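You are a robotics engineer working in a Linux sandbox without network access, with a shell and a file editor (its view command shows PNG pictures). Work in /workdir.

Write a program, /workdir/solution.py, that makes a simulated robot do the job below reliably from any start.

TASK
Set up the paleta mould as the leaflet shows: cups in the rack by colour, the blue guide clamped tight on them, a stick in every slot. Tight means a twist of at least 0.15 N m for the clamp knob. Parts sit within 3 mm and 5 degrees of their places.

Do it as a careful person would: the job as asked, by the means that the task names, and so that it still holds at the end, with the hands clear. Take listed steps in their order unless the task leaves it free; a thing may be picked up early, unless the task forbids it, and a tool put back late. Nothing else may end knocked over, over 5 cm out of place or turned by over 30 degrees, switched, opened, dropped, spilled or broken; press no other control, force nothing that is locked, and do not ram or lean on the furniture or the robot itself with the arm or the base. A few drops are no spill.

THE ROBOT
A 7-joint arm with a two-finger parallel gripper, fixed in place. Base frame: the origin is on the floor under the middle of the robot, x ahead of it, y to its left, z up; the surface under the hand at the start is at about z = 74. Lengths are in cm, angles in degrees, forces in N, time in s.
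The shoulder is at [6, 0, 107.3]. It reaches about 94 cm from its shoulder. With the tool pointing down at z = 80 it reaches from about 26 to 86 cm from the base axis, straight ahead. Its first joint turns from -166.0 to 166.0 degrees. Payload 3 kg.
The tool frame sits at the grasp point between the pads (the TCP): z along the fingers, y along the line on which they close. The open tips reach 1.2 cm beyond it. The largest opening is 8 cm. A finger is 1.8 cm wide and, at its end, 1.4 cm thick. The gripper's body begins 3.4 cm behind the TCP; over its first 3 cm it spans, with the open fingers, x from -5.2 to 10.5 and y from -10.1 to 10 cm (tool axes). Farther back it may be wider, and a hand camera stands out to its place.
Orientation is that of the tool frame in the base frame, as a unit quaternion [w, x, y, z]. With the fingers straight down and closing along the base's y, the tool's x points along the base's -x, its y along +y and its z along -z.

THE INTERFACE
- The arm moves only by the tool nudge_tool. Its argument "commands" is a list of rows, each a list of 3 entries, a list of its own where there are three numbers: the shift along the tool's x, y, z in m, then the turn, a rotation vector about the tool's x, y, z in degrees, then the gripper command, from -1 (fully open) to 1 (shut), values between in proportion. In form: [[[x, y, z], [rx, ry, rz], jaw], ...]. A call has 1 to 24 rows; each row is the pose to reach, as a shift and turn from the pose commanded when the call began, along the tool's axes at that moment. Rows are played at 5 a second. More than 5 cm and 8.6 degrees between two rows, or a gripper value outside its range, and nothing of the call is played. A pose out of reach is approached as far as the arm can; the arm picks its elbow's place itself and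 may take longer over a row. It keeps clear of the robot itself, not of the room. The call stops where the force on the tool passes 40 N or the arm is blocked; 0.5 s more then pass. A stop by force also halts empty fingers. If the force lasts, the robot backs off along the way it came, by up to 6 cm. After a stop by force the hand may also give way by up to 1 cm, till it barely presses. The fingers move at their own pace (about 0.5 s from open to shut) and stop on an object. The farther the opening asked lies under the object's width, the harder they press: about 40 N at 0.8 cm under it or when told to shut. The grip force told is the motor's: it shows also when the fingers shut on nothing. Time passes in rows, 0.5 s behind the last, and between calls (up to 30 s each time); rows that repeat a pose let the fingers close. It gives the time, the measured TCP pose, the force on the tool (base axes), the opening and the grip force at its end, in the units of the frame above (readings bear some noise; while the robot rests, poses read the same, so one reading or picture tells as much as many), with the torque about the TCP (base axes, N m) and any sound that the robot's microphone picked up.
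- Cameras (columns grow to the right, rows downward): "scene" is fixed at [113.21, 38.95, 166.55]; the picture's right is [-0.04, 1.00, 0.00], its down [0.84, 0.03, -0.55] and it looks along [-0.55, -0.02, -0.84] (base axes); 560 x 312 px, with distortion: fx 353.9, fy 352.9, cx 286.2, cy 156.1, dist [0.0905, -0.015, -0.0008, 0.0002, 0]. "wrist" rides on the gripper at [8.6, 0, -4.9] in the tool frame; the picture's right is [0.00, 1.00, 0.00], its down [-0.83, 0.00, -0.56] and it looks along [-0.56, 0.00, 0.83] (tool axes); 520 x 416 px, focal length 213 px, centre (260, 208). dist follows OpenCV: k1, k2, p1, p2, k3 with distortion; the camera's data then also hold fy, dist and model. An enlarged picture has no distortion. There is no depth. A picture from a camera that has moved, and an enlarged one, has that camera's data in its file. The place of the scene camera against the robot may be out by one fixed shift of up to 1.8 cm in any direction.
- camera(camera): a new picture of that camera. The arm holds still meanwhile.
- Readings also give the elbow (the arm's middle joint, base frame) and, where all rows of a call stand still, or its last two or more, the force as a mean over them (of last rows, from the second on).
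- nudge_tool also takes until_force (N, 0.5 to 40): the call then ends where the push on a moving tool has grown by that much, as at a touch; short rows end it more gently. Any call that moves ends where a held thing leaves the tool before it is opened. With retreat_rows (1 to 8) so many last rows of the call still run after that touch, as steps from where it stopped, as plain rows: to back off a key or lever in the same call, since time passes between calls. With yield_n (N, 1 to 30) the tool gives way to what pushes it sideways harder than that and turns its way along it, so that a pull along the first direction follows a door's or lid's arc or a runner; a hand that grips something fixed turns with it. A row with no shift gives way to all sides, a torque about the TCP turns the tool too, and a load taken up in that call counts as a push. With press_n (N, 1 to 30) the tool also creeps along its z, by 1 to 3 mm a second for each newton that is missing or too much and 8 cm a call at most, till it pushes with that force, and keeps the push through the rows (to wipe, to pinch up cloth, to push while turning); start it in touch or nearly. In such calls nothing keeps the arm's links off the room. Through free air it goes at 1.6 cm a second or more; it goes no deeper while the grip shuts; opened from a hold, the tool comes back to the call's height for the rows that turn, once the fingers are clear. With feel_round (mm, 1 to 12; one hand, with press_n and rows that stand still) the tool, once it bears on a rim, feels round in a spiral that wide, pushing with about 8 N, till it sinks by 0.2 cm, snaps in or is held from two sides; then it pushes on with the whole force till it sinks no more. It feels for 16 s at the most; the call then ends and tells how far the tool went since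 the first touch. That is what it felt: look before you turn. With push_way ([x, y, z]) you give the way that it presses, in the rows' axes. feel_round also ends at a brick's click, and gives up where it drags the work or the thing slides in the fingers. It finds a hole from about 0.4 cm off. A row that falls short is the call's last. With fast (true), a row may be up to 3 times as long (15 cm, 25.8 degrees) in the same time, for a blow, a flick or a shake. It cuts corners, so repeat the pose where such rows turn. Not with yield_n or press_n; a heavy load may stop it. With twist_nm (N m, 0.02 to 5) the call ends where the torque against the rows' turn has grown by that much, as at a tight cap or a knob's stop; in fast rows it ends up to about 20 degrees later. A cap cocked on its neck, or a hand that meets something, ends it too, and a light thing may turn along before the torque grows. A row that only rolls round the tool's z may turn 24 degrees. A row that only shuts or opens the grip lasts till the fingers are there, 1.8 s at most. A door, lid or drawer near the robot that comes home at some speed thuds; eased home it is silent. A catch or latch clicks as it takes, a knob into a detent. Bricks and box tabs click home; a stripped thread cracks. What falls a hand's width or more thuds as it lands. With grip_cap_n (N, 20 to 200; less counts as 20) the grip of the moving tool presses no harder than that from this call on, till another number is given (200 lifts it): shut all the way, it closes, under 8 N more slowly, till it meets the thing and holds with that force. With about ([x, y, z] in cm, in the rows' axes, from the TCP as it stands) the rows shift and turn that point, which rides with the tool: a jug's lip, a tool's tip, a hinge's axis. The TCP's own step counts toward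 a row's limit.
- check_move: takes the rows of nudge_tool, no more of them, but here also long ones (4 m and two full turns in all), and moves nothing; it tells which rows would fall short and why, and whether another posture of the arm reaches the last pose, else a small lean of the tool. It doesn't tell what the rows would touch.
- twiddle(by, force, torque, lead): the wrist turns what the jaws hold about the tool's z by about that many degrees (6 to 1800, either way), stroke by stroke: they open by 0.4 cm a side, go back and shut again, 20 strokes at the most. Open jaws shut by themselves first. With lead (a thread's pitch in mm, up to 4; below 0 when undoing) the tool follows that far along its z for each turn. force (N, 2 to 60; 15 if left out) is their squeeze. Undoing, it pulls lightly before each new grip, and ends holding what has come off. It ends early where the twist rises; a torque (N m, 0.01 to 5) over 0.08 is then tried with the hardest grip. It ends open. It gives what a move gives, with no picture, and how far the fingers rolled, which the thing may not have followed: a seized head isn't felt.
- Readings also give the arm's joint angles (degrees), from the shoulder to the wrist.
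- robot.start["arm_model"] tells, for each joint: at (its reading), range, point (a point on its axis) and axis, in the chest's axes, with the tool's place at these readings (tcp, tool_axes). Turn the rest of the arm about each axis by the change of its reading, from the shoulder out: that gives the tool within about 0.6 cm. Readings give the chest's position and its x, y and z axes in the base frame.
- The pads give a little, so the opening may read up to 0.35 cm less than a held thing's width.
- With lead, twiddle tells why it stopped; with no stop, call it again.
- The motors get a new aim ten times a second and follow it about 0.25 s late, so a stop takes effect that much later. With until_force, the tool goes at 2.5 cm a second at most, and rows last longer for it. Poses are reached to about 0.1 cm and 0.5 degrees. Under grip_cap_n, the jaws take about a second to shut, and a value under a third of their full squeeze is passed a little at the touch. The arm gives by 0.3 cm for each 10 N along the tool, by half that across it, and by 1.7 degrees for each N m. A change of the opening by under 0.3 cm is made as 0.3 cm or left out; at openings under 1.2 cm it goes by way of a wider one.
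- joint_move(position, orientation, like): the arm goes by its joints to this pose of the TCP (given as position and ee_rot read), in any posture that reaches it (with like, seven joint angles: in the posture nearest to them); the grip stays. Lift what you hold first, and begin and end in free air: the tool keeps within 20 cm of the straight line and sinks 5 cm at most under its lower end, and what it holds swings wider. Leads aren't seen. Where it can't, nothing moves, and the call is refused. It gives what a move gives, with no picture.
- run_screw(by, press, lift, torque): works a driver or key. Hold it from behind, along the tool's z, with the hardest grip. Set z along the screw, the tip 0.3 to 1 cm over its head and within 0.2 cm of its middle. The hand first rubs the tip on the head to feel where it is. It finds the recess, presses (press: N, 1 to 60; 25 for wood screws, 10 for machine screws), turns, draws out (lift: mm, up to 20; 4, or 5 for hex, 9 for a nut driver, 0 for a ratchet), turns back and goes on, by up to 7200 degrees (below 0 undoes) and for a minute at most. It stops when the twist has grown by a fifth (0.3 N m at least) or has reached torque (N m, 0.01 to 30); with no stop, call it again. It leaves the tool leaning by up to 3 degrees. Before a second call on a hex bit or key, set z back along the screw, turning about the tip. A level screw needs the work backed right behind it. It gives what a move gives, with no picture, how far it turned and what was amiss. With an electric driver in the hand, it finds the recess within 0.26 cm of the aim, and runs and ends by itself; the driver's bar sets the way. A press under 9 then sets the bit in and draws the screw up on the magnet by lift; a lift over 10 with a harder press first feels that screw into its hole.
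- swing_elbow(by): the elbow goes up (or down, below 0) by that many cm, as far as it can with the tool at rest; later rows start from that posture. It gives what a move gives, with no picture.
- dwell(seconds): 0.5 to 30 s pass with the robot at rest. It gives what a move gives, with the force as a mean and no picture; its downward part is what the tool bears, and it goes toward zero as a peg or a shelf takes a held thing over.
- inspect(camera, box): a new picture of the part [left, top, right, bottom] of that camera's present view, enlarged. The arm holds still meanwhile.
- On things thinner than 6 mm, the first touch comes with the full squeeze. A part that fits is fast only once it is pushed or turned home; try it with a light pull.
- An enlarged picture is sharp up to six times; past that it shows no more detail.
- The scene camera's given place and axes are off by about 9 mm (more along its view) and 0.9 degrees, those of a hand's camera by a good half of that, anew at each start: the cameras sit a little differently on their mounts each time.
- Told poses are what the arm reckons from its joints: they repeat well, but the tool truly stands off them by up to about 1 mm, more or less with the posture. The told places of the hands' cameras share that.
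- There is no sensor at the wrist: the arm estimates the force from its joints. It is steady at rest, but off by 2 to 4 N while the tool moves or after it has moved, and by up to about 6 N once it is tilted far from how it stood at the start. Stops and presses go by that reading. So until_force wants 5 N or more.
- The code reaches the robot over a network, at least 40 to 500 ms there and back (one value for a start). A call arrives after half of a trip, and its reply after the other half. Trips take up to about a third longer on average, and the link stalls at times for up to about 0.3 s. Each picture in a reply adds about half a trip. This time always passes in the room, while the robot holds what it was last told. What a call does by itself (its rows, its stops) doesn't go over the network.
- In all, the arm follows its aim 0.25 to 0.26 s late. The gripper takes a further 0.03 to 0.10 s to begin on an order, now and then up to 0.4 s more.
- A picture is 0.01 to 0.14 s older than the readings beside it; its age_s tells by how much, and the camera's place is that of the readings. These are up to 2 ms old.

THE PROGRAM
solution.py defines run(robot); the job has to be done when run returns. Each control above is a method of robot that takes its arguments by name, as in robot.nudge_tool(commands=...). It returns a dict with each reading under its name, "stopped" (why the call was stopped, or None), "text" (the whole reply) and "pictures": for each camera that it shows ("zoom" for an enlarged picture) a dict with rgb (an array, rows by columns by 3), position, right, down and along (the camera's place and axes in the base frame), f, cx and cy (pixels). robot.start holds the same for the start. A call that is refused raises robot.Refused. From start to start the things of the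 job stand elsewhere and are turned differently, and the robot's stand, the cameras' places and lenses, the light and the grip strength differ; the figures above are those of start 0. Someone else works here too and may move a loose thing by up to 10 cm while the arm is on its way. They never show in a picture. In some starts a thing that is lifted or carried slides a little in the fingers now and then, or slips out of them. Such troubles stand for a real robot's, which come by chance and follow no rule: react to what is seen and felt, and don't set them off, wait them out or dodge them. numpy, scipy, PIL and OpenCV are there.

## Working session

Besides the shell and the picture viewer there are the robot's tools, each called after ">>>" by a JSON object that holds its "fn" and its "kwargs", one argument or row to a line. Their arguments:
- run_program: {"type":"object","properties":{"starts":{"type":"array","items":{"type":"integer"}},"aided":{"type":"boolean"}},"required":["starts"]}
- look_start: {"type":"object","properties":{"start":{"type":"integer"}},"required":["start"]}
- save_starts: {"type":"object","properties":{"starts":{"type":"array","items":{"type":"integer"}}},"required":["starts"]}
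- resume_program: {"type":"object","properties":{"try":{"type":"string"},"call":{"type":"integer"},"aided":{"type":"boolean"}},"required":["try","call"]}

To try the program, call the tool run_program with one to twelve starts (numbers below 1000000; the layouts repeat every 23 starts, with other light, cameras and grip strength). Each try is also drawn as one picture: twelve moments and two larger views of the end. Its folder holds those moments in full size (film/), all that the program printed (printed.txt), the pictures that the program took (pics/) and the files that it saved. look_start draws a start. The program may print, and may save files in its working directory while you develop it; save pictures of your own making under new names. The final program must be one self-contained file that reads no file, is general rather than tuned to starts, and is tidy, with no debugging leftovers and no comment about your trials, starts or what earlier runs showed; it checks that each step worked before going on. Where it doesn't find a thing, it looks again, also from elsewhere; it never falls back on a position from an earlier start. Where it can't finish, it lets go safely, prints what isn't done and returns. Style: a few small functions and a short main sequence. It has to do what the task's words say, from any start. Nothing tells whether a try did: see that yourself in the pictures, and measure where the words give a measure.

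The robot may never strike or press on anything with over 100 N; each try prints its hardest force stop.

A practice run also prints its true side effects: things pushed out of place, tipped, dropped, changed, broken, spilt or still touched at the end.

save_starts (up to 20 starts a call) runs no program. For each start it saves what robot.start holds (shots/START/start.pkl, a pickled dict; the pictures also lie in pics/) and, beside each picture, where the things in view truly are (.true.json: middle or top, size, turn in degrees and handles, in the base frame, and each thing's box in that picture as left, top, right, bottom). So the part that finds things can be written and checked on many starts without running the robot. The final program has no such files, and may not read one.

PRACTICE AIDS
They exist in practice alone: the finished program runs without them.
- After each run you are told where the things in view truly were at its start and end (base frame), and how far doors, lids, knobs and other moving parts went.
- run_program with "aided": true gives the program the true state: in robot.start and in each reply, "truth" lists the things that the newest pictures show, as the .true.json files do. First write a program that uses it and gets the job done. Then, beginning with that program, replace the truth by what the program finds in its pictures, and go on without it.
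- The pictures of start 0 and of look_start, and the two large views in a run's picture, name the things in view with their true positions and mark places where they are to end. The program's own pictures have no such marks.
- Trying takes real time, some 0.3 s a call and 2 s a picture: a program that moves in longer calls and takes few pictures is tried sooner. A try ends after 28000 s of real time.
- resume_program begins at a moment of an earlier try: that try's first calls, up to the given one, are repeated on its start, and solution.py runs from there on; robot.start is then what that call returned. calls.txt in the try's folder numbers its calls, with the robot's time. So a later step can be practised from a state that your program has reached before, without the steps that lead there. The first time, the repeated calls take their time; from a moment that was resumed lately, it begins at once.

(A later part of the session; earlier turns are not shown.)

```bash
cd /workdir && cat src/k_steps.py src/z_main.py && sed -n 1,60p src/f_u_sticks.py
```

```text
# ---------------------------------------------------------------- the leaflet's steps

def approach(bench, seat, spots=()):
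    """Carries the held thing over a seat and measures hold and rack there; gives the seat, turned as suits the hand."""
    drop, hover = bench.hold.drop, bench.held.kind.hover
    pose = inv(bench.rack) @ bring_over(bench, bench.rack @ shift(z=drop) @ seat, hover - drop)
    if not sight_rack(bench, spots):
        measure_rack(bench)
        pose = inv(bench.rack) @ bring_over(bench, bench.rack @ pose, hover - drop)
    return shift(z=-drop) @ pose


def hover_over(bench, tool, spots):
    """Takes the empty hand over a pose in the rack's frame, and measures the rack there."""
    bench.travel(shift(z=5) @ bench.rack @ tool)
    if not sight_rack(bench, spots):
        measure_rack(bench)
        bench.travel(shift(z=5) @ bench.rack @ tool)


def feed(bench, seat, slack, step):
    """Lowers the held thing into a seat, trying round about where it catches."""
    for dx, dy in ((0, 0), (0, 0), (1, 0), (-1, 0), (0, 1), (0, -1), (1, 1), (-1, -1), (1, -1), (-1, 1)):
        if lower(bench, bench.rack @ seat @ shift(dx * step, dy * step)) < slack:
            return
        bench.arm.rise(1.5)
        check_load(bench)
    give_up(bench)


def give_up(bench):
    """Ends a try at a seat; the next one starts with the rack measured anew."""
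    measure_rack(bench)
    raise Trouble(f"the {bench.held.name} would not go into its place")


def sight_seat(bench, view, thing, seat):
    """How well a view shows a thing in a seat, and its pose there."""
    return settle([view], thing.seated, bench.rack @ seat, (0.15, 0.15, 0.4, 1, 1, 2), (0.5, 0.3, 0.2, 0.12))


def release(bench, seat):
    """Lets go at a seat and measures how the thing sits there."""
    thing = bench.held
    let_go(bench)
    view = bench.arm.zoom(bench.arm.look(), carry(bench.rack @ seat, thing.seated.kind.corners), 22)
    score, thing.pose = sight_seat(bench, view, thing, seat)
    thing.sure = score > thing.kind.least and sits(bench, thing, seat)
    thing.seat = seat if thing.sure else None
    keep('placed', view)
    note('seated', thing.name, thing.sure, round(score, 2), pz(inv(bench.rack @ seat) @ thing.pose))


def seat_cup(bench, seat):
    seat = approach(bench, seat)
    feed(bench, seat, 1.0, 0.3)
    release(bench, seat)


def find_parts(bench):
    persist(survey, bench, patience=2)


def gather(bench):
    """Brings what lies too far away within reach, while the rack is still empty."""
    persist(take_stock, bench)
    for thing in sorted((thing for thing in bench.all(KNOB) + bench.all(CUP) if not thing.lost), key=bench.reach):
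        if thing.kind is KNOB or bench.reach(thing) > 78:
            persist(bring_near, bench, thing)
    checkpoint(bench, 'gather')


def fill_rack(bench):
    persist(install, bench, bench.all(CUP), seat_cup)
    checkpoint(bench, 'cups')


def seat_guide(bench, seat):
    seat = approach(bench, seat, [outline(5, 1.1, BLOCK_TOP, 0, y) for y in STUDS])
    bench.arm.line(shift(z=3.2) @ bench.rack @ seat @ inv(bench.held.in_hand))
    check_load(bench)
    feed(bench, seat, 0.3, 0.15)
    release(bench, seat)


def place_guide(bench):
    """Takes the guide a step toward its seat, once every cup is in the rack; True when it is home."""
    return install(bench, bench.all(CUP), seat_cup) and install(bench, bench.all(GUIDE), seat_guide)


def fit_guide(bench):
    persist(place_guide, bench)
    checkpoint(bench, 'guide')


def round_stud(seat):
    """The guide's end at a knob's seat, as a spot to look at."""
    return [outline(3.4, 3.0, GUIDE_TOP, 0, 0.85 * seat[1, 3])]


def seat_knob(bench, seat):
    """Sets the knob on a stud; where it catches on the stud's end, the hand feels round for the hole."""
    arm, knob = bench.arm, bench.held
    seat = approach(bench, seat, round_stud(seat))
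    for spiral in (2, 2, 3, 4):
        goal = bench.rack @ seat
        if lower(bench, goal, 6) > 0.35:
            arm.follow([arm.pose] * 3, press_n=8, feel_round=spiral, push_way=(-arm.pose[2, :3]).tolist())
            note('felt', pz(inv(goal) @ arm.pose @ knob.in_hand))
        if holding(bench) and (arm.pose @ knob.in_hand)[2, 3] - goal[2, 3] < 0.35:
            return release(bench, seat)
        arm.rise(1.8)
        check_load(bench)
        sight_rack(bench, round_stud(seat))
    give_up(bench)


def knob_height(bench, knob):
    """How far over the guide the knob stands on its stud."""
    view, down = close_up(bench, knob), bench.rack @ shift(z=GUIDE_TOP - THREAD_START) @ knob.seat
    knob.pose, share = best_fit([view], [shift(z=z) @ down for z in (0, 0.3, 0.6)], knob.shape, (0.03, 0.03, 0.4, 0, 0, 0), (0.3, 0.2, 0.1))
    keep('knobs', view)
    note('knob height', knob.pose[2, 3] - down[2, 3], share)
    return knob.pose[2, 3] - down[2, 3]


def screw(arm, by):
    """Turns what is between the fingers along the thread and rolls the open hand back; True once the twist is that of a tight knob."""
    start = arm.pose
    reply = arm.note(arm.robot.twiddle(by=by, lead=np.sign(by) * 1.0, torque=KNOB_TWIST * (1 if by > 0 else 2)))
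    note('twiddle', reply['stopped'], reply['fingers rolled'], reply['t'], arm.pose[:3, 3], arm.joints)
    arm.jaws(2.8 + 2 * MARGIN)
    arm.line(shift(z=arm.pose[2, 3] - start[2, 3]) @ start)
    return "torque asked for" in (reply["stopped"] or "")


def tighten(bench, knob):
    """Screws a knob down; True once it is tight and bears on the guide. One that binds higher up is eased for another try."""
    arm = bench.arm
    arm.jaws(2.8 + 2 * MARGIN)
    hover_over(bench, inv(bench.rack) @ downward(knob.middle, bench.bearing(knob.middle)), round_stud(knob.seat))
    top = (*carry(bench.rack, knob.seat[:3, 3])[:2], knob.pose[2, 3] + 1.65)
    if descend(arm, downward(top, bench.bearing(knob.middle)), 12, 0) > 0.4:
        raise Trouble("the fingers met something at a knob")
    tight = any(screw(arm, 540) for _ in range(8))
    if knob_height(bench, knob) < 0.25 and tight:
        arm.rise(5)
        return True
    for _ in range(3 * tight):
        screw(arm, -120)
    raise Trouble("a knob would not screw down tight")


def clamp_guide(bench):
    for knob in bench.all(KNOB):
        persist(install, bench, [knob], seat_knob)
        persist(tighten, bench, knob, patience=4)
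    checkpoint(bench, 'knobs')


def find_tip(view, in_hand):
    """The held stick's pose, by where its strip of wood ends in the picture, and how clearly it ends there."""
    corners = carry(in_hand, STICK.corners)
    end = corners[view.project(carry(view.tool, corners))[:, 1].argmin()] * (1, 0, 1)
    across = grid(np.linspace(-0.2, 0.2, 5), np.array([0, -1, 1]) * (0.7 if abs(in_hand[1, 1]) > 0.7 else 0.3)).sum(-1)
    swings = np.arange(-30, 30.1, 0.25)
    points = np.array([carry(view.tool @ turn(y=swing), end + across[..., None] * Y) for swing in swings])
    colours = view.sample(view.tint("any"), points)
    contrast = np.linalg.norm(colours[:, :, 1:] - colours[:, :, :1], axis=-1).min(-1)
    strip = (view.sample(view.tint("wood"), points[:, :, 0]) * ramp(contrast, 0.02, 0.08)).max(1)
    drop = np.correlate(np.pad(strip, 16, "edge"), np.r_[np.full(16, 1 / 16), 0, np.full(16, -1 / 16)])
    best = (drop - 0.01 * np.abs(swings)).argmax()
    pose = view.tool @ turn(y=swings[best]) @ in_hand
    return fit([view], pose, lambda view, pose: [(silhouette(view, pose, STICK.corners), "warm")],
               (0.1, 0.1, 0.1, 1, 1, 0.3), (0.3, 0.2, 0.12, 0.08), inv(pose) @ view.tool)[0], drop[best]


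def sight_stick(bench, slot, touching=False):
    """Measures the held stick's tip and the slot in the same picture; a tip that touches the guide shows how far off it is."""
    arm, stick = bench.arm, bench.held
    check_load(bench)
    points = np.concatenate([carry(bench.rack @ slot, ring(3, 3, 0, 0)), carry(arm.pose @ stick.in_hand, [-4 * Z, 5 * Z])])
    view = arm.zoom(arm.look(), points)
    rack, marked = fit([view], bench.rack, covered_rack_shape, (0.15, 0.15, 0, 0, 0, 0.1), (0.3, 0.15, 0.1))
    pose, clearness = find_tip(view, stick.in_hand)
    note('sight stick', marked, pz(inv(bench.rack) @ rack)[:2], clearness, pz(inv(stick.in_hand) @ inv(arm.pose) @ pose), 'tip', carry(inv(rack @ slot), pose[:3, 3]), touching)
    keep('tips', view)
    if clearness < 0.3:
        raise Trouble("the held stick's tip is not to be seen")
    ray, height = pose[:3, 3] - view.pose[:3, 3], pose[2, 3] - (rack @ slot)[2, 3]
    bench.move_rack(rack)
    stick.in_hand = inv(arm.pose) @ shift(*-ray * height / ray[2] * (touching and abs(height) < 0.9)) @ pose


def seat_stick(bench, seat):
    arm, stick, drop = bench.arm, bench.held, bench.hold.drop
    stick.straight = False
    seat = approach(bench, seat)
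    slot = shift(z=GUIDE_TOP - STICK_SEAT) @ seat
    for dx in 0.07 * np.array([0, 0, 1, -1, 2, -2, 3, -3, 4, -4]):
        for _ in range(4):
            sight_stick(bench, slot)
            miss = carry(inv(bench.rack @ slot @ shift(dx)) @ arm.pose, stick.in_hand[:3, 3])
            if abs(miss[0]) < 0.04 and abs(miss[1]) < 0.15 and miss[2] < 1.2:
                break
            arm.line(bench.rack @ slot @ shift(dx, 0, 0.8) @ inv(stick.in_hand))
        if lower(bench, bench.rack @ seat @ shift(dx, 0, drop), 6) < 1.2:
            stick.straight = not drop
            return release(bench, seat)
        if drop:
            sight_stick(bench, slot, touching=True)
        arm.rise(1)
    give_up(bench)


def pinch(bench, stick, width):
    """Shuts the fingers across that width on the top of a seated stick, which brings it in line with them, and lets go."""
    arm, holds = bench.arm, [hold for hold in STICK.holds if hold.width == width and hold.drop < 2]
    (costs,), (tools,) = hold_costs(bench, stick, [bench.rack @ stick.seat], holds)
    if not np.isfinite(costs.min()):
        raise Trouble("a seated stick is out of reach")
    tool = inv(bench.rack) @ tools[costs.argmin()]
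    arm.jaws(width + 2 * MARGIN)
    hover_over(bench, tool, [outline(3, 3, GUIDE_TOP, *stick.seat[:2, 3])])
    if descend(arm, bench.rack @ tool, 8, 0) > 0.4:
        raise Trouble("the fingers met something at a seated stick")
    arm.jaws(0, grip_cap_n=STICK.grip)
    note('PINCH', width, arm.width, pz(tool), pz(inv(bench.rack @ tool) @ arm.pose), arm.force)
    if arm.width < width / 3:
        stick.seat, stick.astray = None, True
        raise Trouble("a stick is not in its slot")
    arm.jaws(width + 2 * MARGIN)
    arm.rise(5)


def place_stick(bench):
    """Takes one stick a step toward its slot; True once all stand straight. One that slid home is pinched by its edges, then its faces."""
    if not install(bench, bench.all(STICK), seat_stick):
        return False
    for stick in bench.all(STICK):
        if not stick.straight:
            pinch(bench, stick, 1.0)
            pinch(bench, stick, 0.2)
            stick.straight = True
    return True


def review(bench):
    """Looks at the sticks in their slots from both ends of the rack; one that is not there has gone astray."""
    tops = carry(bench.rack, [(x, y, z) for x, y in PLACES for z in (GUIDE_TOP, GUIDE_TOP + 3)])
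    views = bench.views_of(bench.rack, tops, (-85, 85), -5)
    keep('review', *views)
    for stick in bench.all(STICK):
        score, stick.pose = max((sight_seat(bench, view, stick, stick.seat) for view in views), key=lambda found: found[0])
        note('review', score, pz(inv(bench.rack @ stick.seat) @ stick.pose))
        if score < STUB.least:
            stick.seat, stick.astray = None, True
    return True


def set_sticks(bench):
    persist(place_stick, bench)
    checkpoint(bench, 'sticks')
    persist(review, bench, patience=2)
    persist(place_stick, bench)


def withdraw(bench):
    """Sets down what may still be held and takes the hand clear."""
    arm = bench.arm
    if holding(bench):
        descend(arm, shift(z=BOARD_HEIGHT - TABLE_DROP - arm.pose[2, 3]) @ arm.pose, 6)
        let_go(bench)
    arm.rise(max(BOARD_HEIGHT + 28 - arm.pose[2, 3], 2))


# ---------------------------------------------------------------- the job

STEPS = [("parts found", find_parts), ("parts within reach", gather), ("cups in the rack", fill_rack), ("guide on the cups", fit_guide),
         ("guide clamped", clamp_guide), ("sticks in the slots", set_sticks)]


def run(robot):
    bench, left = Bench(robot), list(STEPS)
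    try:
        while left:
            left[0][1](bench)
            left.pop(0)
        print("The mould is set up.")
    except Exception as trouble:
        print(f"Not done: {', '.join(name for name, _ in left)} ({trouble}).")
    finally:
        withdraw(bench)


# ---------------------------------------------------------------- finding a fallen stick

class Strips:
    """For each of 16 directions in a view, a map of how much each pixel looks like the middle of a wooden strip."""

    def __init__(self, view, middle):
        self.view, self.zoom, maps = view, min(8 / view.scale(middle), 1.0), []
        pale, wood = (cv2.resize(view.tint(name), None, fx=self.zoom, fy=self.zoom, interpolation=cv2.INTER_AREA) for name in ("pale", "wood"))
        offsets = grid(*[np.arange(-14.0, 15)] * 2)[..., ::-1]
        for way in np.arange(16) * np.pi / 16:
            normal = np.array([-np.sin(way), np.cos(way)])
            run, across = offsets @ (normal[1], -normal[0]), offsets @ normal
            kernel = across * np.exp(-across ** 2 / 1.3 - run ** 2 / 50)
            edge, best = cv2.filter2D(pale, -1, np.float32(2 * kernel / np.abs(kernel).sum())), 0
            for half in (1.2, 2.5, 4.0):
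                left, right = (side * cv2.warpAffine(edge, np.column_stack([np.eye(2), side * half * normal]), edge.shape[::-1]) for side in (1, -1))
                best = np.maximum(best, np.maximum(np.minimum(left, right), 0.5 * np.minimum(-left, -right)))
            maps.append(wood * best ** 2 / (best ** 2 + 0.035 ** 2))
        self.maps = np.float32(maps)

    def peaks(self, middle, half):
        """The camera's place, and for the clearest strips near the middle the ray to each and the normal of its plane."""
        view, best, eye = self.view, self.maps.max(0), self.view.pose[:3, 3]
        rows, columns = np.nonzero((best == cv2.dilate(best, np.ones((5, 5)))) & (best > 0.2))
        ways = np.sqrt(self.maps[:, rows, columns].T ** 4 @ np.exp(2j * np.pi * np.arange(16) / 16))
        pixels = (np.column_stack([columns, rows]) + 0.5) / self.zoom - 0.5
        rays = unit(np.column_stack([(pixels - view.centre) / view.focal, np.ones(len(rows))]) @ view.pose[:3, :3].T)
        normals = unit(np.cross(rays, np.column_stack([ways.real, ways.imag]) @ view.pose[:3, :2].T))
        near = np.flatnonzero(np.linalg.norm(np.cross(middle - eye, rays), axis=1) < 1.2 * half)
        near = near[np.argsort(-best[rows, columns][near])[:200]]
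        return eye, rays[near], normals[near]

    def at(self, points):
        """How well the view shows a strip at each point of rows of points, running along its row."""
        pixels = (self.view.project(points) + 0.5) * self.zoom - 0.5
        ways = np.round(heading((pixels[:, -1] - pixels[:, 0]).T) * 16 / 180) % 16
        pixels = np.clip(pixels, 0, np.array(self.maps.shape[:0:-1]) - 1) + ways[:, None, None] * (0, self.maps.shape[1])
        return pick(np.concatenate(self.maps), pixels)


def in_sight(view, walls, points):
    """Which points the view shows, and not behind one of the boxes."""
    seen = view.sees(points)
    for pose, half in walls:
        eye, local = carry(inv(pose), view.pose[:3, 3]), carry(inv(pose), points)
        low, high = (-half - eye) / (local - eye), (half - eye) / (local - eye)
        seen &= np.minimum(low, high).max(-1) > np.minimum(np.maximum(low, high).min(-1), 0.97)
    return seen


def stick_ends(middles, ways):
    return middles[:, None] + unit(ways)[:, None] * np.array([[-0.5], [0.5]]) * STICK_LENGTH


def crossings(strips, middle, half):
    """The ends of sticks near the middle that would explain a strip in one view and a strip in another."""
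    for (eye, rays, normals), (other, _, planes) in itertools.permutations([one.peaks(middle, half) for one in strips], 2):
        points = eye + rays[:, None] * (planes @ (other - eye) / (rays @ planes.T + 1e-9))[..., None]
```

```bash
cd /workdir && cat src/j_handle.py
```

```text
# ---------------------------------------------------------------- picking up and setting down

def close_up(bench, thing, view=None):
    """An enlarged picture of a thing from where the hand is."""
    view = view or bench.arm.look()
    pose = bench.arm.pose @ thing.in_hand if thing is bench.held else thing.pose
    return bench.arm.zoom(view, carry(pose, thing.kind.corners), 22)


def check_round(bench, thing):
    """Looks at a thing and its neighbours once more, and fails if one of them has moved."""
    view = bench.arm.look()
    for other in bench.all(CUP) + bench.all(KNOB):
        if not other.done and other is not thing and other.pose is not None and np.linalg.norm(other.middle - thing.middle) < 16:
            score = agreement([view], other, other.pose)
            if score is not None and score < 0.3 and not bench.hidden(view.pose[:3, 3], other):
                note('BYSTANDER', other.name, score)
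                other.astray = True
    close = close_up(bench, thing, view)
    score, pose = settle([close], thing, thing.pose, (0.7, 0.7, 0.03, 0, 0, 10))
    keep('hovers', close)
    note('hover', thing.name, round(score, 2), pz(inv(thing.pose) @ pose))
    if score > thing.kind.least + 0.15:
        thing.pose = pose
    elif score < thing.kind.least - 0.2 or apart(pose, thing.pose) > 0.5:
        thing.astray = True
    if any(other.astray for other in bench.things):
        raise Trouble("something has moved")


def holding(bench):
    return bench.held is not None and bench.arm.width > max(bench.hold.width - 1.2, bench.hold.width / 3)


def check_load(bench):
    """Measures how the held thing sits in the fingers."""
    arm, thing = bench.arm, bench.held
    if not holding(bench):
        raise Trouble(f"the {thing.name} is not in the hand")
    if thing.kind is STICK:
        return
    view, fits, pads = close_up(bench, thing), [], level(arm.pose[:3, 3], heading(arm.pose[:3, 1]) - 90)
    slips = ((0, 0, 0.3), (0, 0, 0.7), (0.9, 0, 0.7), (0, 12, 0.7), (0, -12, 0.7), (1.8, 0, 0.7), (0, 28, 0.7), (0, -28, 0.7))
    for sideways, (slide, swing, reach) in itertools.product((0.5 * (thing.kind is GUIDE), 0.5), slips):
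        guess = shift(z=-slide) @ arm.pose @ turn(y=swing) @ thing.in_hand
        pose, share = fit([view], guess, thing.shape, (sideways, 0.03, 0.5, 1, 6, 1), (reach, 0.35, 0.22, 0.15, 0.1), inv(guess) @ pads)
        fits.append((share - 0.2 * sideways, agreement([view], thing, pose) or 0.0, pose))
        share, score, pose = max(fits, key=lambda found: found[0] + 0.4 * found[1])
        if len(fits) > 1 and score > thing.kind.least and share > 0.4:
            break
    keep('loads', view)
    note('load', thing.name, score, share, pz(inv(arm.pose) @ pose @ inv(thing.in_hand)), arm.width)
    if score < thing.kind.least - 0.15:
        raise Trouble(f"the {thing.name} sits askew in the hand")
    thing.in_hand = inv(arm.pose) @ pose


def height_over(thing, tool):
    """How far the tool has to rise for its fingertips to be well over the thing."""
    return max(carry(thing.pose, thing.kind.corners)[:, 2].max() - tool[2, 3], 0) + 3.5


def descend(arm, tool, force, beyond=0.12):
    """Goes straight down to a pose and a little beyond, slowly at the end, till a touch; gives how far short it ended."""
    start, near = shift(z=max(arm.pose[2, 3] - tool[2, 3] - 0.3, 0.5)) @ tool, shift(z=0.5) @ tool
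    arm.line(start)
    way = between(start, near, 0.3) + between(near, shift(z=-beyond) @ tool, 0.11)
    stop = arm.follow(way + way[-1:], until_force=force)
    note('lower', bool(stop), pz(inv(tool) @ arm.pose), arm.force)
    return arm.pose[2, 3] - tool[2, 3]


def pick_up(bench, thing, step):
    arm, hold = bench.arm, step.hold
    thing.pose = step.tool @ inv(hold.pose)
    arm.jaws(hold.width + 2 * MARGIN)
    bench.travel(shift(z=height_over(thing, step.tool)) @ step.tool, step.swing)
    if thing.kind is not STICK:
        check_round(bench, thing)
    tool, thing.sure = thing.pose @ hold.pose, False
    if step.swing:
        arm.pose_elbow(bench.dodge([tool], step.swing), 2)
    room = arm.linkage.clearance(bench.obstacles(thing), arm.linkage.solve([tool], arm.joints[2])[0])[0]
    note('links', arm.joints, room)
    if room < 0.7:
        raise Trouble(f"the arm has no room at the {thing.name}")
    if descend(arm, tool, 8, 0.3) > 0.5 if hold.drop else descend(arm, tool, 12, 0) > 0.4:
        raise Trouble(f"the fingers met something at the {thing.name}")
    arm.jaws(0, grip_cap_n=thing.kind.grip)
    note('grip', arm.width, pz(inv(tool) @ arm.pose), arm.joints)
    bench.held, bench.hold = thing, hold
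    thing.in_hand = inv(shift(z=arm.pose[2, 3] - tool[2, 3]) @ tool) @ thing.pose
    if not holding(bench) or arm.width > hold.width + 0.8:
        bench.held = None
        raise Trouble(f"the {thing.name} was missed")
    arm.rise(3.5, 1.0)
    check_load(bench)


def bring_over(bench, pose, height):
    """Carries the held thing to a height over the pose and measures the hold there; gives the like pose it chose."""
    pose = easiest(bench, [pose], height)
    if pose is None:
        raise Trouble(f"the {bench.held.name} sits badly in the hand")
    bench.travel(shift(z=height) @ pose @ inv(bench.held.in_hand))
    check_load(bench)
    return pose


def lower(bench, pose, force=9):
    """Lowers the held thing straight onto a pose; gives how far short it ended."""
    short = descend(bench.arm, pose @ inv(bench.held.in_hand), force)
    if not holding(bench):
        raise Trouble(f"the {bench.held.name} slipped out")
    return short


def let_go(bench):
    arm, thing = bench.arm, bench.held
    thing.pose, bench.held = arm.pose @ thing.in_hand, None
    arm.jaws(arm.width + 2 * MARGIN + 0.1)
    arm.rise(height_over(thing, arm.pose), 2.0)


def set_down(bench, pose):
    thing = bench.held
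    pose = bring_over(bench, pose, 3)
    lower(bench, pose)
    let_go(bench)
    score, thing.pose = settle([close_up(bench, thing)], thing, pose, (0.7, 0.7, 0.03, 0, 0, 10))
    note('down', round(score, 2), pz(inv(pose) @ thing.pose))
    thing.sure = thing.kind is CUP and score > 0.85


def put_aside(bench):
    """Sets the held thing down on a free spot, in whatever way it can."""
    thing = bench.held
    pose = easiest(bench, stops_for(bench, thing, high=False))
    if pose is None:
        spot = free_spot(bench, thing)
        pose = downward(spot, bench.bearing(spot)) @ thing.in_hand
        pose = shift(z=max(spot[2] - carry(pose, thing.kind.corners)[:, 2].min(), 1.4)) @ pose
    bench.travel(shift(z=4) @ pose @ inv(thing.in_hand))
    lower(bench, shift(z=-0.5) @ pose)
    let_go(bench)


def recover(bench):
    """Frees the hand after a step that went wrong."""
    arm, thing = bench.arm, bench.held
    if holding(bench):
        try:
            put_aside(bench)
        except Trouble:
            if holding(bench):
                raise
    if bench.held:
        thing.pose, thing.astray, bench.held = arm.pose @ thing.in_hand, True, None
        thing.pose = shift(z=min(ground(bench.obstacles(thing), thing.middle) + 2 - thing.middle[2], 0)) @ thing.pose
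        for other in bench.all(CUP) + bench.all(KNOB):
            other.sure = False
    elif arm.opening < 1:
        arm.jaws(arm.width + 2 * MARGIN)
    if arm.pose[2, 3] < BOARD_HEIGHT + 16:
        arm.rise(4)


def sits(bench, thing, seat):
    """Whether a thing is home in that seat."""
    offset, middle = inv(bench.rack @ seat) @ thing.pose, thing.seated.kind.middle
    miss = carry(offset, middle) - middle
    return np.abs(miss).max() < 0.4 and miss[2] < 0.2 and angle(offset[:3, 2], Z) < 5


def seats_for(bench, thing):
    """The free seats in which a thing belongs."""
    return [seat for seat in bench.free_seats(thing)
            if thing.kind is not CUP or seat[1, 3] == COLUMNS[COLOURS.index(thing.material)]]


def persist(attempt, bench, *arguments, patience=25):
    """Repeats an attempt till it reports success, and frees the hand after each mishap; a fit that breaks down counts as one."""
    for _ in range(80):
        try:
            if attempt(bench, *arguments):
                return
        except (Trouble, bench.arm.robot.Refused, ValueError, RuntimeError, cv2.error) as trouble:
            note('TROUBLE', trouble, pz(inv(bench.rack) @ bench.arm.pose), bench.arm.width)
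            patience -= 9 if isinstance(trouble, Lost) else 1
            if patience < 0:
                raise
            bench.snags.append(bench.aim)
            recover(bench)
    raise Trouble("a step did not come to its end")


def next_of(bench, things):
    """The thing that is easiest to bring to its seat; a fallen stick goes first, unless standing ones are in its way."""
    def cost(thing):
        if thing.lost:
            return 99
        step = plan(bench, thing, seats_for(bench, thing), direct=not thing.fallen)
        return (step.cost if step else 50 + thing.setbacks) - 99 * (thing.fallen and (step is not None or thing.middle[2] > BOARD_HEIGHT + BLOCK_TOP))
    return things[0] if len(things) == 1 else min(things, key=cost)


def drag(bench, stick):
    """Slides a stick into the open under the shut fingertips; False where there is no way to."""
    arm, found = bench.arm, plan_drag(bench, stick)
    if found is None:
        return False
    tool, swing, travel = found
    note('DRAG', pz(inv(bench.rack) @ stick.pose), pz(inv(bench.rack) @ tool), travel @ bench.rack[:3, :3])
    stick.sure = False
    arm.jaws(0)
    bench.travel(shift(z=height_over(stick, tool)) @ tool, swing)
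    descend(arm, tool, 6, 0.4)
    arm.line(shift(*travel) @ arm.pose, 0.8, press_n=8, push_way=(-arm.pose[2, :3]).tolist())
    stick.pose = shift(*travel) @ stick.pose
    arm.rise(4)
    return True


def rake(bench, thing):
    """Pushes a thing that is hard to fetch to a better place with a cup, and puts the cup back; False where no push would help."""
    arm, cost = bench.arm, min(fetch_costs(bench, thing))
    if cost < 3.3 + thing.setbacks / 2 or thing.setbacks > 8 or covered(bench):
        return False
    cup = handiest(bench, [cup for cup in bench.all(CUP) if cup is not thing])
    take_stock(bench, None if cup.done else cup)
    home, seat, found = cup.pose, cup.seat, plan_rake(bench, thing, cup, cost - 0.6)
    if found is None:
        return False
    step, travel, goal = found
    note('RAKE', thing.name, cost, cup.name, cup.done, step.cost, pz(inv(bench.board) @ thing.pose), pz(inv(bench.board) @ step.stop), travel @ bench.board[:3, :3])
    cup.seat, thing.sure, thing.setbacks = None, False, thing.setbacks + 1
    pick_up(bench, cup, step)
    if lower(bench, bring_over(bench, step.stop, 4)) > 0.5:
        raise Trouble(f"the cup met something at the {thing.name}")
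    arm.line(shift(*travel) @ arm.pose, 0.4, until_force=7)
    thing.pose = goal
    note('RAKED', pz(inv(bench.board) @ goal), arm.force)
    arm.rise(4)
    check_load(bench)
    if seat is None:
        set_down(bench, home)
    else:
        seat_cup(bench, seat)
    return True


def fetch(bench, thing, limit=np.inf):
    """Takes a thing to a free spot with the very fingertips; False where that would cost more than the limit."""
    step = plan_fetch(bench, thing)
    if step is None or step.cost >= limit:
        return False
    note('FETCH', thing.name, step.cost, pz(inv(bench.board) @ thing.pose), bench.reach(thing), pz(step.hold.pose), step.hold.width)
    pick_up(bench, thing, step)
    put_aside(bench)
    return True


def bring_near(bench, thing):
    """Takes a far thing one step nearer; True once it can be got at when its turn comes, or nothing more helps."""
    take_stock(bench, thing)
    proper = plan(at_its_turn(bench, thing), thing, seats_for(bench, thing))
    if bench.reach(thing) < 70 or proper and (thing.kind is CUP or bench.reach(thing) < 82):
        return True
    note('FAR', thing.name, pz(inv(bench.board) @ thing.pose), proper and proper.cost)
    if proper:
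        return not fetch(bench, thing, 2)
    return not (rake(bench, thing) or fetch(bench, thing, fetch_costs(bench, thing)[1] + 1))


def work_free(bench, thing):
    """Takes a thing that no proper hold reaches one step into the open."""
    if not (drag(bench, thing) if thing.kind is STICK else rake(bench, thing) or fetch(bench, thing)):
        thing.sure, thing.setbacks = False, thing.setbacks + 1
        raise Trouble(f"the {thing.name} is out of reach")


def install(bench, things, put_in):
    """Takes one of the things one step toward its seat; True once all are seen to be home."""
    take_stock(bench)
    if all(thing.done for thing in things):
        return True
    thing = next_of(bench, [thing for thing in things if not thing.done])
    take_stock(bench, thing)
    seats = seats_for(bench, thing)
    thing.seat = next((seat for seat in seats if sits(bench, thing, seat)), None)
    if thing.done:
        return False
    step = plan(bench, thing, seats)
    if step is None:
        work_free(bench, thing)
        return False
    note('plan', thing.name, round(step.cost, 2), pz(inv(bench.rack) @ thing.pose), 'hold', pz(step.hold.pose), step.hold.width, 'stop', step.stop is None or pz(inv(bench.rack) @ step.stop))
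    for other in things:
        other.sure &= not other.fallen
    pick_up(bench, thing, step)
    if step.seat is None:
        set_down(bench, step.stop)
    else:
        put_in(bench, step.seat)
    return False
```

```bash
cd /workdir && cat src/g_bench.py src/b_parts.py; ls runs/070_start1035/pics | tail -120 | grep png | tr '\n' ' '
```

```text
# ---------------------------------------------------------------- the bench: what stands where, and safe ways between

CARRY_REACH = 70.0


class Bench:
    """What is known about the table, and moves that keep clear of it."""

    def __init__(self, robot):
        self.arm = Arm(robot)
        self.board = self.rack = self.leaflet = self.holder = None
        self.things = []
        self.held = self.hold = None
        self.aim, self.snags = self.arm.pose, []

    def all(self, kind):
        return [thing for thing in self.things if thing.kind is kind]

    def fixtures(self):
        boxes = [box(self.board, *corners) for corners in [TABLE, BOARD] + SUPPORTS] + [box(self.rack, *corners) for corners in RACK_BOXES]
        boxes.append(box(self.leaflet @ LEAFLET_FACE, (-LEAFLET_HEIGHT / 2, -LEAFLET_WIDTH / 2, -0.5),
                         (LEAFLET_HEIGHT / 2, LEAFLET_WIDTH / 2, 0.3)))
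        boxes.append(box(self.leaflet, (-22, -LEAFLET_WIDTH / 2, 0), (-12, LEAFLET_WIDTH / 2, 20)))
        return boxes + [box(self.holder, *HOLDER)]

    def obstacles(self, *without):
        return self.fixtures() + [box(thing.pose, *corners) for thing in self.things for corners in thing.kind.boxes
                                  if thing.pose is not None and thing not in (*without, self.held)]

    def keep_outs(self):
        """The obstacles, and all the room into which a part may have been moved."""
        return self.obstacles() + [box(self.board, (-14, -55, -20), (30, 45, 11.5))]

    def move_rack(self, pose):
        """Notes where the rack is now; what sits in it goes along."""
        for thing in self.things:
            if thing.done:
                thing.pose = pose @ inv(self.rack) @ thing.pose
        self.rack = pose

    def free_seats(self, thing):
        """The seats for its kind that no other thing takes up."""
        others = [inv(self.rack) @ other.pose for other in self.all(thing.kind) if other is not thing and other.pose is not None]
        return [seat for seat in thing.kind.seats if all(apart(seat, pose) > 2 for pose in others)]

    def gaps(self, poses, joints, boxes, opening=None):
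        """The gaps that the hand with its load, and the arm, leave at each pose."""
        balls = hand_balls(self.arm.width if opening is None else opening)
        if self.held:
            load = self.held.kind.balls
            balls = np.concatenate([balls, np.column_stack([carry(self.held.in_hand, load[:, :3]), load[:, 3]])])
        return clearance(boxes, poses, balls), self.arm.linkage.clearance(boxes, joints)

    def snagged(self, poses):
        """For each tool pose, how often a step that aimed near it has gone wrong."""
        return sum((np.linalg.norm(poses[:, :2, 3] - snag[:2, 3], axis=1) < 2.5)
                   & (np.linalg.norm(poses[:, :3, :3] - snag[:3, :3], axis=(1, 2)) < 0.3) for snag in self.snags)

    def dodge(self, poses, swing):
        """That swing of the elbow, or as much more as keeps it off the robot's own pole at these poses and a little lower."""
        linkage, poses = self.arm.linkage, np.concatenate([poses, shift(z=-6) @ poses])
        while swing < 40 and linkage.clearance([POLE], linkage.solve(poses, swing)[0]).min() < 2.5:
            swing += 10
        return swing

    def drawn_in(self, postures):
        """The tool's poses and joint angles along a way, bent toward the robot where a load that fell would land out of reach."""
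        linkage = self.arm.linkage
        poses = linkage.poses(postures)
        if self.held:
            loads = ((poses @ self.held.in_hand)[:, :3, 3] - linkage.shoulder) * (1, 1, 0)
            to_an_end = np.linalg.norm(loads[:, None] - loads[[0, -1]], axis=2).min(1)
            pulls = np.clip(np.linalg.norm(loads, axis=1) - CARRY_REACH, 0, 2 * to_an_end)
            pulled = np.array([shift(*-pull * unit(load)) for pull, load in zip(pulls, loads)]) @ poses
            joints, reached = linkage.solve(pulled, care=0.4)
            if pulls.any() and reached.all():
                return pulled, joints
        return poses, postures

    def route(self, goal, swing, height):
        """Three legs to the goal (up to that height, across by the joints, down), the joint angles on each and whether they reach."""
        arm, linkage = self.arm, self.arm.linkage
        start, end = [shift(z=max(height - pose[2, 3], 0)) @ pose for pose in (arm.pose, goal)]
        up, down = [arm.pose] + between(arm.pose, start, 3), [end] + between(end, goal, 3)
        joints, reached = linkage.solve(up + [start, end] + down, np.repeat([arm.joints[2], 0, swing], [len(up), 2, len(down)]), 0.4)
        first, last = joints[len(up):len(up) + 2]
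        first[6] += np.round((arm.joints[6] - first[6]) / 360) * 360
        poses, across = self.drawn_in(np.linspace(first, last, int((np.abs(last - first) / [3, 3, 5, 5, 6, 6, 6]).max()) + 2))
        legs = up, [start] + list(poses[1:-1]) + [end], down
        return legs, (joints[:len(up)], across, joints[-len(down):]), reached[len(up) + 1:].all()

    def travel(self, goal, swing=0.0):
        """Goes to a pose in free air by the lowest clear way, and arrives with the elbow at that swing."""
        arm, boxes, best, self.aim = self.arm, self.keep_outs(), (-99, None), goal
        for height in min(arm.pose[2, 3], goal[2, 3]) + np.array([0, 2, 4, 6, 9, 12, 16, 21, 27, 34, 42]):
            legs, joints, reached = self.route(goal, swing, height)
            up, across, down = [np.array(self.gaps(*leg, boxes)).T - (1.5, 4.5) for leg in zip(legs, joints)]
            spare = min((up - np.minimum(up[0] - 0.1, 0)).min(), across.min(), (down - np.minimum(down[-1] - 0.1, 0)).min())
            if reached and spare > best[0]:
                best = spare, legs
            if best[0] >= 0:
                break
        if best[0] < -1:
            raise Trouble("no clear way for the arm")
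        for leg, elbow in zip(best[1], (None, 0.0, swing)):
            self.go(leg, elbow)

    def go(self, leg, elbow):
        """Follows one leg of a route, in short parts while the elbow has to change."""
        arm = self.arm
        way = [pose for a, b in zip([arm.pose] + leg[1:], leg[1:]) for pose in between(a, b, 4.6, 8)]
        while way:
            count = 24
            if elbow is not None:
                near_pole = self.dodge([arm.pose] + way[:24], elbow) != elbow
                arm.pose_elbow(self.dodge([arm.pose] + way[:6], elbow) if near_pole else elbow)
                count = 6 if near_pole or abs(arm.joints[2] - elbow) > 20 else 24
            part, way = way[:count], way[count:]
            if way or apart(arm.pose, part[-1]) > 0.25 or np.linalg.norm(rotvec(inv(arm.pose) @ part[-1])) > 0.5:
                stop = arm.follow(between(arm.pose, part[0], 4.9, 8.5) + part[1:])
                if stop == OUT_OF_REACH:
                    arm.straighten()
                if stop:
                    raise Trouble(f"a move was stopped: {stop}")

    def hidden(self, eyes, thing):
        """For each place of the camera, whether something else stands between it and a thing."""
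        return distance_to(self.obstacles(thing), np.linspace(eyes, thing.middle, 60)).min(0) < 0.7

    def bearing(self, point):
        return heading(point - self.arm.linkage.shoulder)

    def reach(self, thing):
        return np.linalg.norm((thing.middle - self.arm.linkage.shoulder)[:2])

    def view_of(self, point, distance, yaw, lean=0.0, thing=None):
        """Looks at a point with the hand camera, from as near to the wished stand as the arm can and as the thing there shows."""
        mount, costs, poses = self.arm.mounts[0], [], []
        for farther, swing, tilt in itertools.product((0, 4, 9, 16), (0, 20, -20, 45, -45, 80, -80), (0, 12, -12, 26)):
            pose = downward((0, 0, 0), self.bearing(point) + yaw + swing, lean + tilt)
            pose[:3, 3] = point - carry(pose @ mount, (distance + farther) * Z)
            crowded = max(self.bearing(pose[:3, 3]) - POLE_BEARING - 15, 0)
            costs.append(farther / 4 + abs(swing) / 20 + abs(tilt) / 12 + crowded / 4)
            poses.append(pose)
        blocked = thing is not None and self.hidden((poses @ mount)[:, :3, 3], thing)
        poses = np.array(poses)[np.argsort(np.array(costs) + 6 * blocked, kind="stable")]
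        joints, reached = self.arm.linkage.solve(poses)
        hand, links = self.gaps(poses, joints, self.keep_outs())
        for good in np.flatnonzero(reached & (hand > 2) & (links > 4))[:12:3]:
            with contextlib.suppress(Trouble):
                self.travel(poses[good])
                return self.arm.look()
        raise Trouble("no place to look from")

    def views_of(self, frame, points, yaws, lean):
        """Enlarged pictures of the points, from these yaws to the frame's x."""
        middle = points.mean(0)
        square = (heading(frame[:3, 0]) - self.bearing(middle) + 90) % 180 - 90
        return [self.arm.zoom(self.view_of(middle, 24, square + yaw, lean), points, 12) for yaw in yaws]


# ---------------------------------------------------------------- what the things look like
# The rack's frame lies on the board, under the rack's middle: x toward its label, y along it.
# The board's frame is that of a rack in its usual place.

BOARD_HEIGHT = 75.2
TABLE_DROP = 1.2
TABLE = (-32.0, -60.0, -6.0), (48.0, 60.0, -TABLE_DROP)
BOARD = (-11.0, -39.9, -TABLE_DROP), (21.8, 39.9, 0.0)
RACK_BOXES = [((-6.0, -15.4, 0), (6.0, 15.4, 0.3)), ((-5.2, -13.2, 0), (5.2, 13.2, 6.2)),
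              ((-5.2, 13.1, 0), (5.2, 15.3, 9.3)), ((-5.2, -15.3, 0), (5.2, -13.1, 9.3)),
              ((-0.3, 13.9, 9), (0.3, 14.5, 11.5)), ((-0.3, -14.5, 9), (0.3, -13.9, 11.5))]
SUPPORTS = [((10.0, y - 0.6, 0), (18.0, y + 0.6, 1.2)) for y in (-9.5, 9.5)]
COLUMNS = (-9.3, -3.1, 3.1, 9.3)
PLACES = [(x, y) for y in COLUMNS for x in (-2.6, 2.6)]
STUDS = (-14.2, 14.2)
WINDOW_TOP, BLOCK_TOP, STUD_TOP = 6.15, 9.3, 11.5
GUIDE_THICK = 0.8
GUIDE_TOP, THREAD_START = BLOCK_TOP + GUIDE_THICK, STUD_TOP - 0.75
DOTS = np.array([(x, y + side, 0) for x in (-2.4, 2.4) for y in COLUMNS for side in (-1.55, 1.55)])
HOLDER = (-4.8, -8.4, 0.0), (4.8, 8.4, 3.0)
HOLDER_PLACE, GUIDE_PLACE = (2.5, 29.8, 0.0), (14.0, 0.0, 2.0)
POCKETS = [(x, y) for y in (-6.3, -2.1, 2.1, 6.3) for x in (-3.0, 3.0)]
LEAFLET_WIDTH, LEAFLET_HEIGHT, LEAFLET_LEAN = 42.0, 29.9, 30.0
PADS = np.array([(0.9, -4.9, 1.04), (0.9, 4.9, 1.04)])
FINGERTIP = np.array([-0.9, 0.0, 1.1])
WOOD = np.array([190.0, 157.0, 112.0])
MARGIN = 0.65
CELL = 0.5
LEVELS = np.arange(0, 14, CELL)
CUP_SEAT, STICK_SEAT, STICK_LENGTH = 0.5, 0.9, 11.4
KNOB_TWIST = 0.3
COLOURS = ("red", "yellow", "green", "purple")


def outline(half_x, half_y, z=0.0, x=0.0, y=0.0):
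    """The four edges of a level rectangle, each as its two ends, counter-clockwise."""
    return loop(np.array([(x + a * half_x, y + b * half_y, z) for a, b in ((1, 1), (-1, 1), (-1, -1), (1, -1))]))


def ring(half_x, half_y, z, radius, count=16):
    """Points round a level rectangle with rounded corners."""
    a = (np.arange(count) + 0.5) * 2 * np.pi / count
    return np.stack([np.sign(np.cos(a)) * (half_x - radius) + radius * np.cos(a),
                     np.sign(np.sin(a)) * (half_y - radius) + radius * np.sin(a), np.full(count, z)], 1)


def loop(points):
    return np.stack([points, np.roll(points, -1, 0)], 1)


def lathe(*profile):
    return np.concatenate([ring(radius, radius, z, radius, 24) for radius, z in profile])


def prism(half_x, half_y, radius, *heights):
    return np.concatenate([ring(half_x, half_y, z, radius) for z in heights])


def box(pose, low, high):
    """An obstacle: the pose of its middle and its half sizes."""
    low, high = np.array(low, float), np.array(high, float)
    return pose @ shift(*(low + high) / 2), (high - low) / 2


POLE, POLE_BEARING = box(level((-15.5, 16.5, 0), 25), (-2, -2, 70), (2, 2, 170)), 108.0
RACK_EDGES = np.concatenate([outline(1.25, 2.54, WINDOW_TOP, x, y) for x, y in PLACES]
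                            + [outline(5.0, 1.08, BLOCK_TOP, 0, y) for y in STUDS])
BOARD_EDGES = outline(16.4, 39.9, 0, 5.4)
STUD = lathe((0.3, BLOCK_TOP), (0.3, STUD_TOP - 0.1), (0.2, STUD_TOP))
HOLDER_EDGES = outline(4.8, 8.4, 3.0)
LEAFLET_FACE = shift(z=0.6) @ turn(y=-LEAFLET_LEAN) @ shift(z=LEAFLET_HEIGHT / 2) @ turn(y=90)
LEAFLET_EDGES = carry(LEAFLET_FACE, outline(LEAFLET_HEIGHT / 2, LEAFLET_WIDTH / 2))
827_wrist.png 831_wrist.png 833_wrist.png 836_wrist.png 838_wrist.png 841_wrist.png 842_scene.png 846_wrist.png 847_zoom.png 856_wrist.png 857_zoom.png 869_wrist.png 870_zoom.png 876_wrist.png 877_zoom.png 879_wrist.png 880_zoom.png 883_wrist.png 884_zoom.png 887_wrist.png 890_wrist.png 893_wrist.png 896_wrist.png 899_wrist.png 902_wrist.png 905_wrist.png 906_scene.png 909_wrist.png 910_zoom.png 912_wrist.png 913_zoom.png 917_wrist.png 918_zoom.png 923_wrist.png 926_wrist.png 928_wrist.png 931_wrist.png 933_wrist.png 936_wrist.png 938_wrist.png 942_wrist.png 943_scene.png 947_wrist.png 948_zoom.png 951_wrist.png 952_zoom.png 957_wrist.png 958_zoom.png 965_wrist.png 966_zoom.png 969_wrist.png 970_zoom.png 975_wrist.png 976_zoom.png 988_wrist.png 989_zoom.png 993_wrist.png 994_zoom.png 997_wrist.png 998_zoom.png 
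```

```bash
cd /workdir && ls runs/070_start1035/pics | grep png | awk -F_ '$1>=735 && $1<=830' | tr '\n' ' '; echo; cat runs/070_start1035/printed.txt; ls runs/070_start1035; sed -n 735,800p runs/070_start1035/calls.txt | cut -c1-170; cat dev/sheet.py
```

```text
736_wrist.png 737_zoom.png 742_wrist.png 743_zoom.png 744_wrist.png 745_zoom.png 751_wrist.png 752_zoom.png 756_wrist.png 757_zoom.png 759_wrist.png 760_zoom.png 763_wrist.png 764_zoom.png 768_wrist.png 771_wrist.png 774_wrist.png 777_wrist.png 780_wrist.png 782_wrist.png 785_wrist.png 786_scene.png 788_wrist.png 789_zoom.png 792_wrist.png 793_zoom.png 798_wrist.png 799_zoom.png 806_wrist.png 807_zoom.png 810_wrist.png 811_zoom.png 816_wrist.png 817_zoom.png 821_wrist.png 824_wrist.png 827_wrist.png 
Not done: guide clamped, sticks in the slots (a knob was not found).
calls.txt
film
film.png
pics
printed.txt
solution.py
735 1227.6 s camera
736 1239.7 s nudge_tool
737 1239.8 s camera
738 1239.9 s inspect
739 1243.9 s nudge_tool
740 1244.9 s joint_move
741 1245.0 s camera
742 1245.1 s inspect
743 1246.6 s nudge_tool
744 1252.0 s nudge_tool
745 1253.3 s joint_move
746 1255.0 s nudge_tool
747 1255.0 s camera
748 1255.2 s inspect
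749 1260.8 s nudge_tool
750 1266.2 s nudge_tool
751 1267.7 s joint_move
752 1270.3 s nudge_tool
753 1271.4 s joint_move
754 1272.8 s nudge_tool
755 1272.9 s camera
756 1273.0 s inspect
757 1275.4 s nudge_tool
758 1276.4 s joint_move
759 1276.5 s camera
760 1276.7 s inspect
761 1278.5 s nudge_tool
762 1281.3 s nudge_tool
763 1282.2 s joint_move
764 1283.0 s nudge_tool
765 1283.1 s camera
766 1283.2 s inspect
767 1289.9 s nudge_tool
768 1294.5 s nudge_tool
769 1294.6 s camera
770 1299.2 s nudge_tool
771 1300.4 s joint_move
772 1300.5 s camera
773 1304.8 s nudge_tool
774 1305.7 s nudge_tool
775 1305.7 s camera
776 1309.7 s nudge_tool
777 1310.7 s joint_move
778 1311.5 s nudge_tool
779 1311.5 s camera
780 1316.7 s nudge_tool
781 1316.8 s camera
782 1322.1 s nudge_tool
783 1323.3 s joint_move
784 1323.4 s camera
785 1327.7 s nudge_tool
786 1327.8 s camera
787 1331.8 s nudge_tool
788 1332.9 s joint_move
789 1333.0 s camera
790 1333.2 s camera
791 1348.6 s nudge_tool
792 1349.8 s joint_move
793 1353.6 s nudge_tool
794 1353.7 s camera
795 1353.8 s inspect
796 1357.0 s nudge_tool
797 1358.2 s joint_move
798 1359.1 s joint_move
799 1359.9 s joint_move
800 1360.7 s joint_move
import sys, glob, json, os
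from PIL import Image, ImageDraw
run, a, b = sys.argv[1], int(sys.argv[2]), int(sys.argv[3])
kind = sys.argv[4] if len(sys.argv) > 4 else ''
fs = sorted((int(os.path.basename(f).split('_')[0]), f) for f in glob.glob(f'/workdir/runs/{run}/pics/*{kind}.png'))
fs = [(n, f) for n, f in fs if a <= n <= b]
W, H, C = 390, 312, 4
im = Image.new('RGB', (W * C, H * ((len(fs) + C - 1) // C)))
for i, (n, f) in enumerate(fs):
    p = Image.open(f).convert('RGB'); p.thumbnail((W, H)); j = json.load(open(f[:-3] + 'json'))
    ImageDraw.Draw(p).text((3, 3), f"{os.path.basename(f)} {j['position']}", fill='yellow')
    im.paste(p, (i % C * W, i // C * H))
im.save('/workdir/v/a.png'); print(len(fs), im.size)
```

```bash
cd /workdir && python3 dev/sheet.py 070_start1035 736 793
```

```text
26 (1560, 2184)
```

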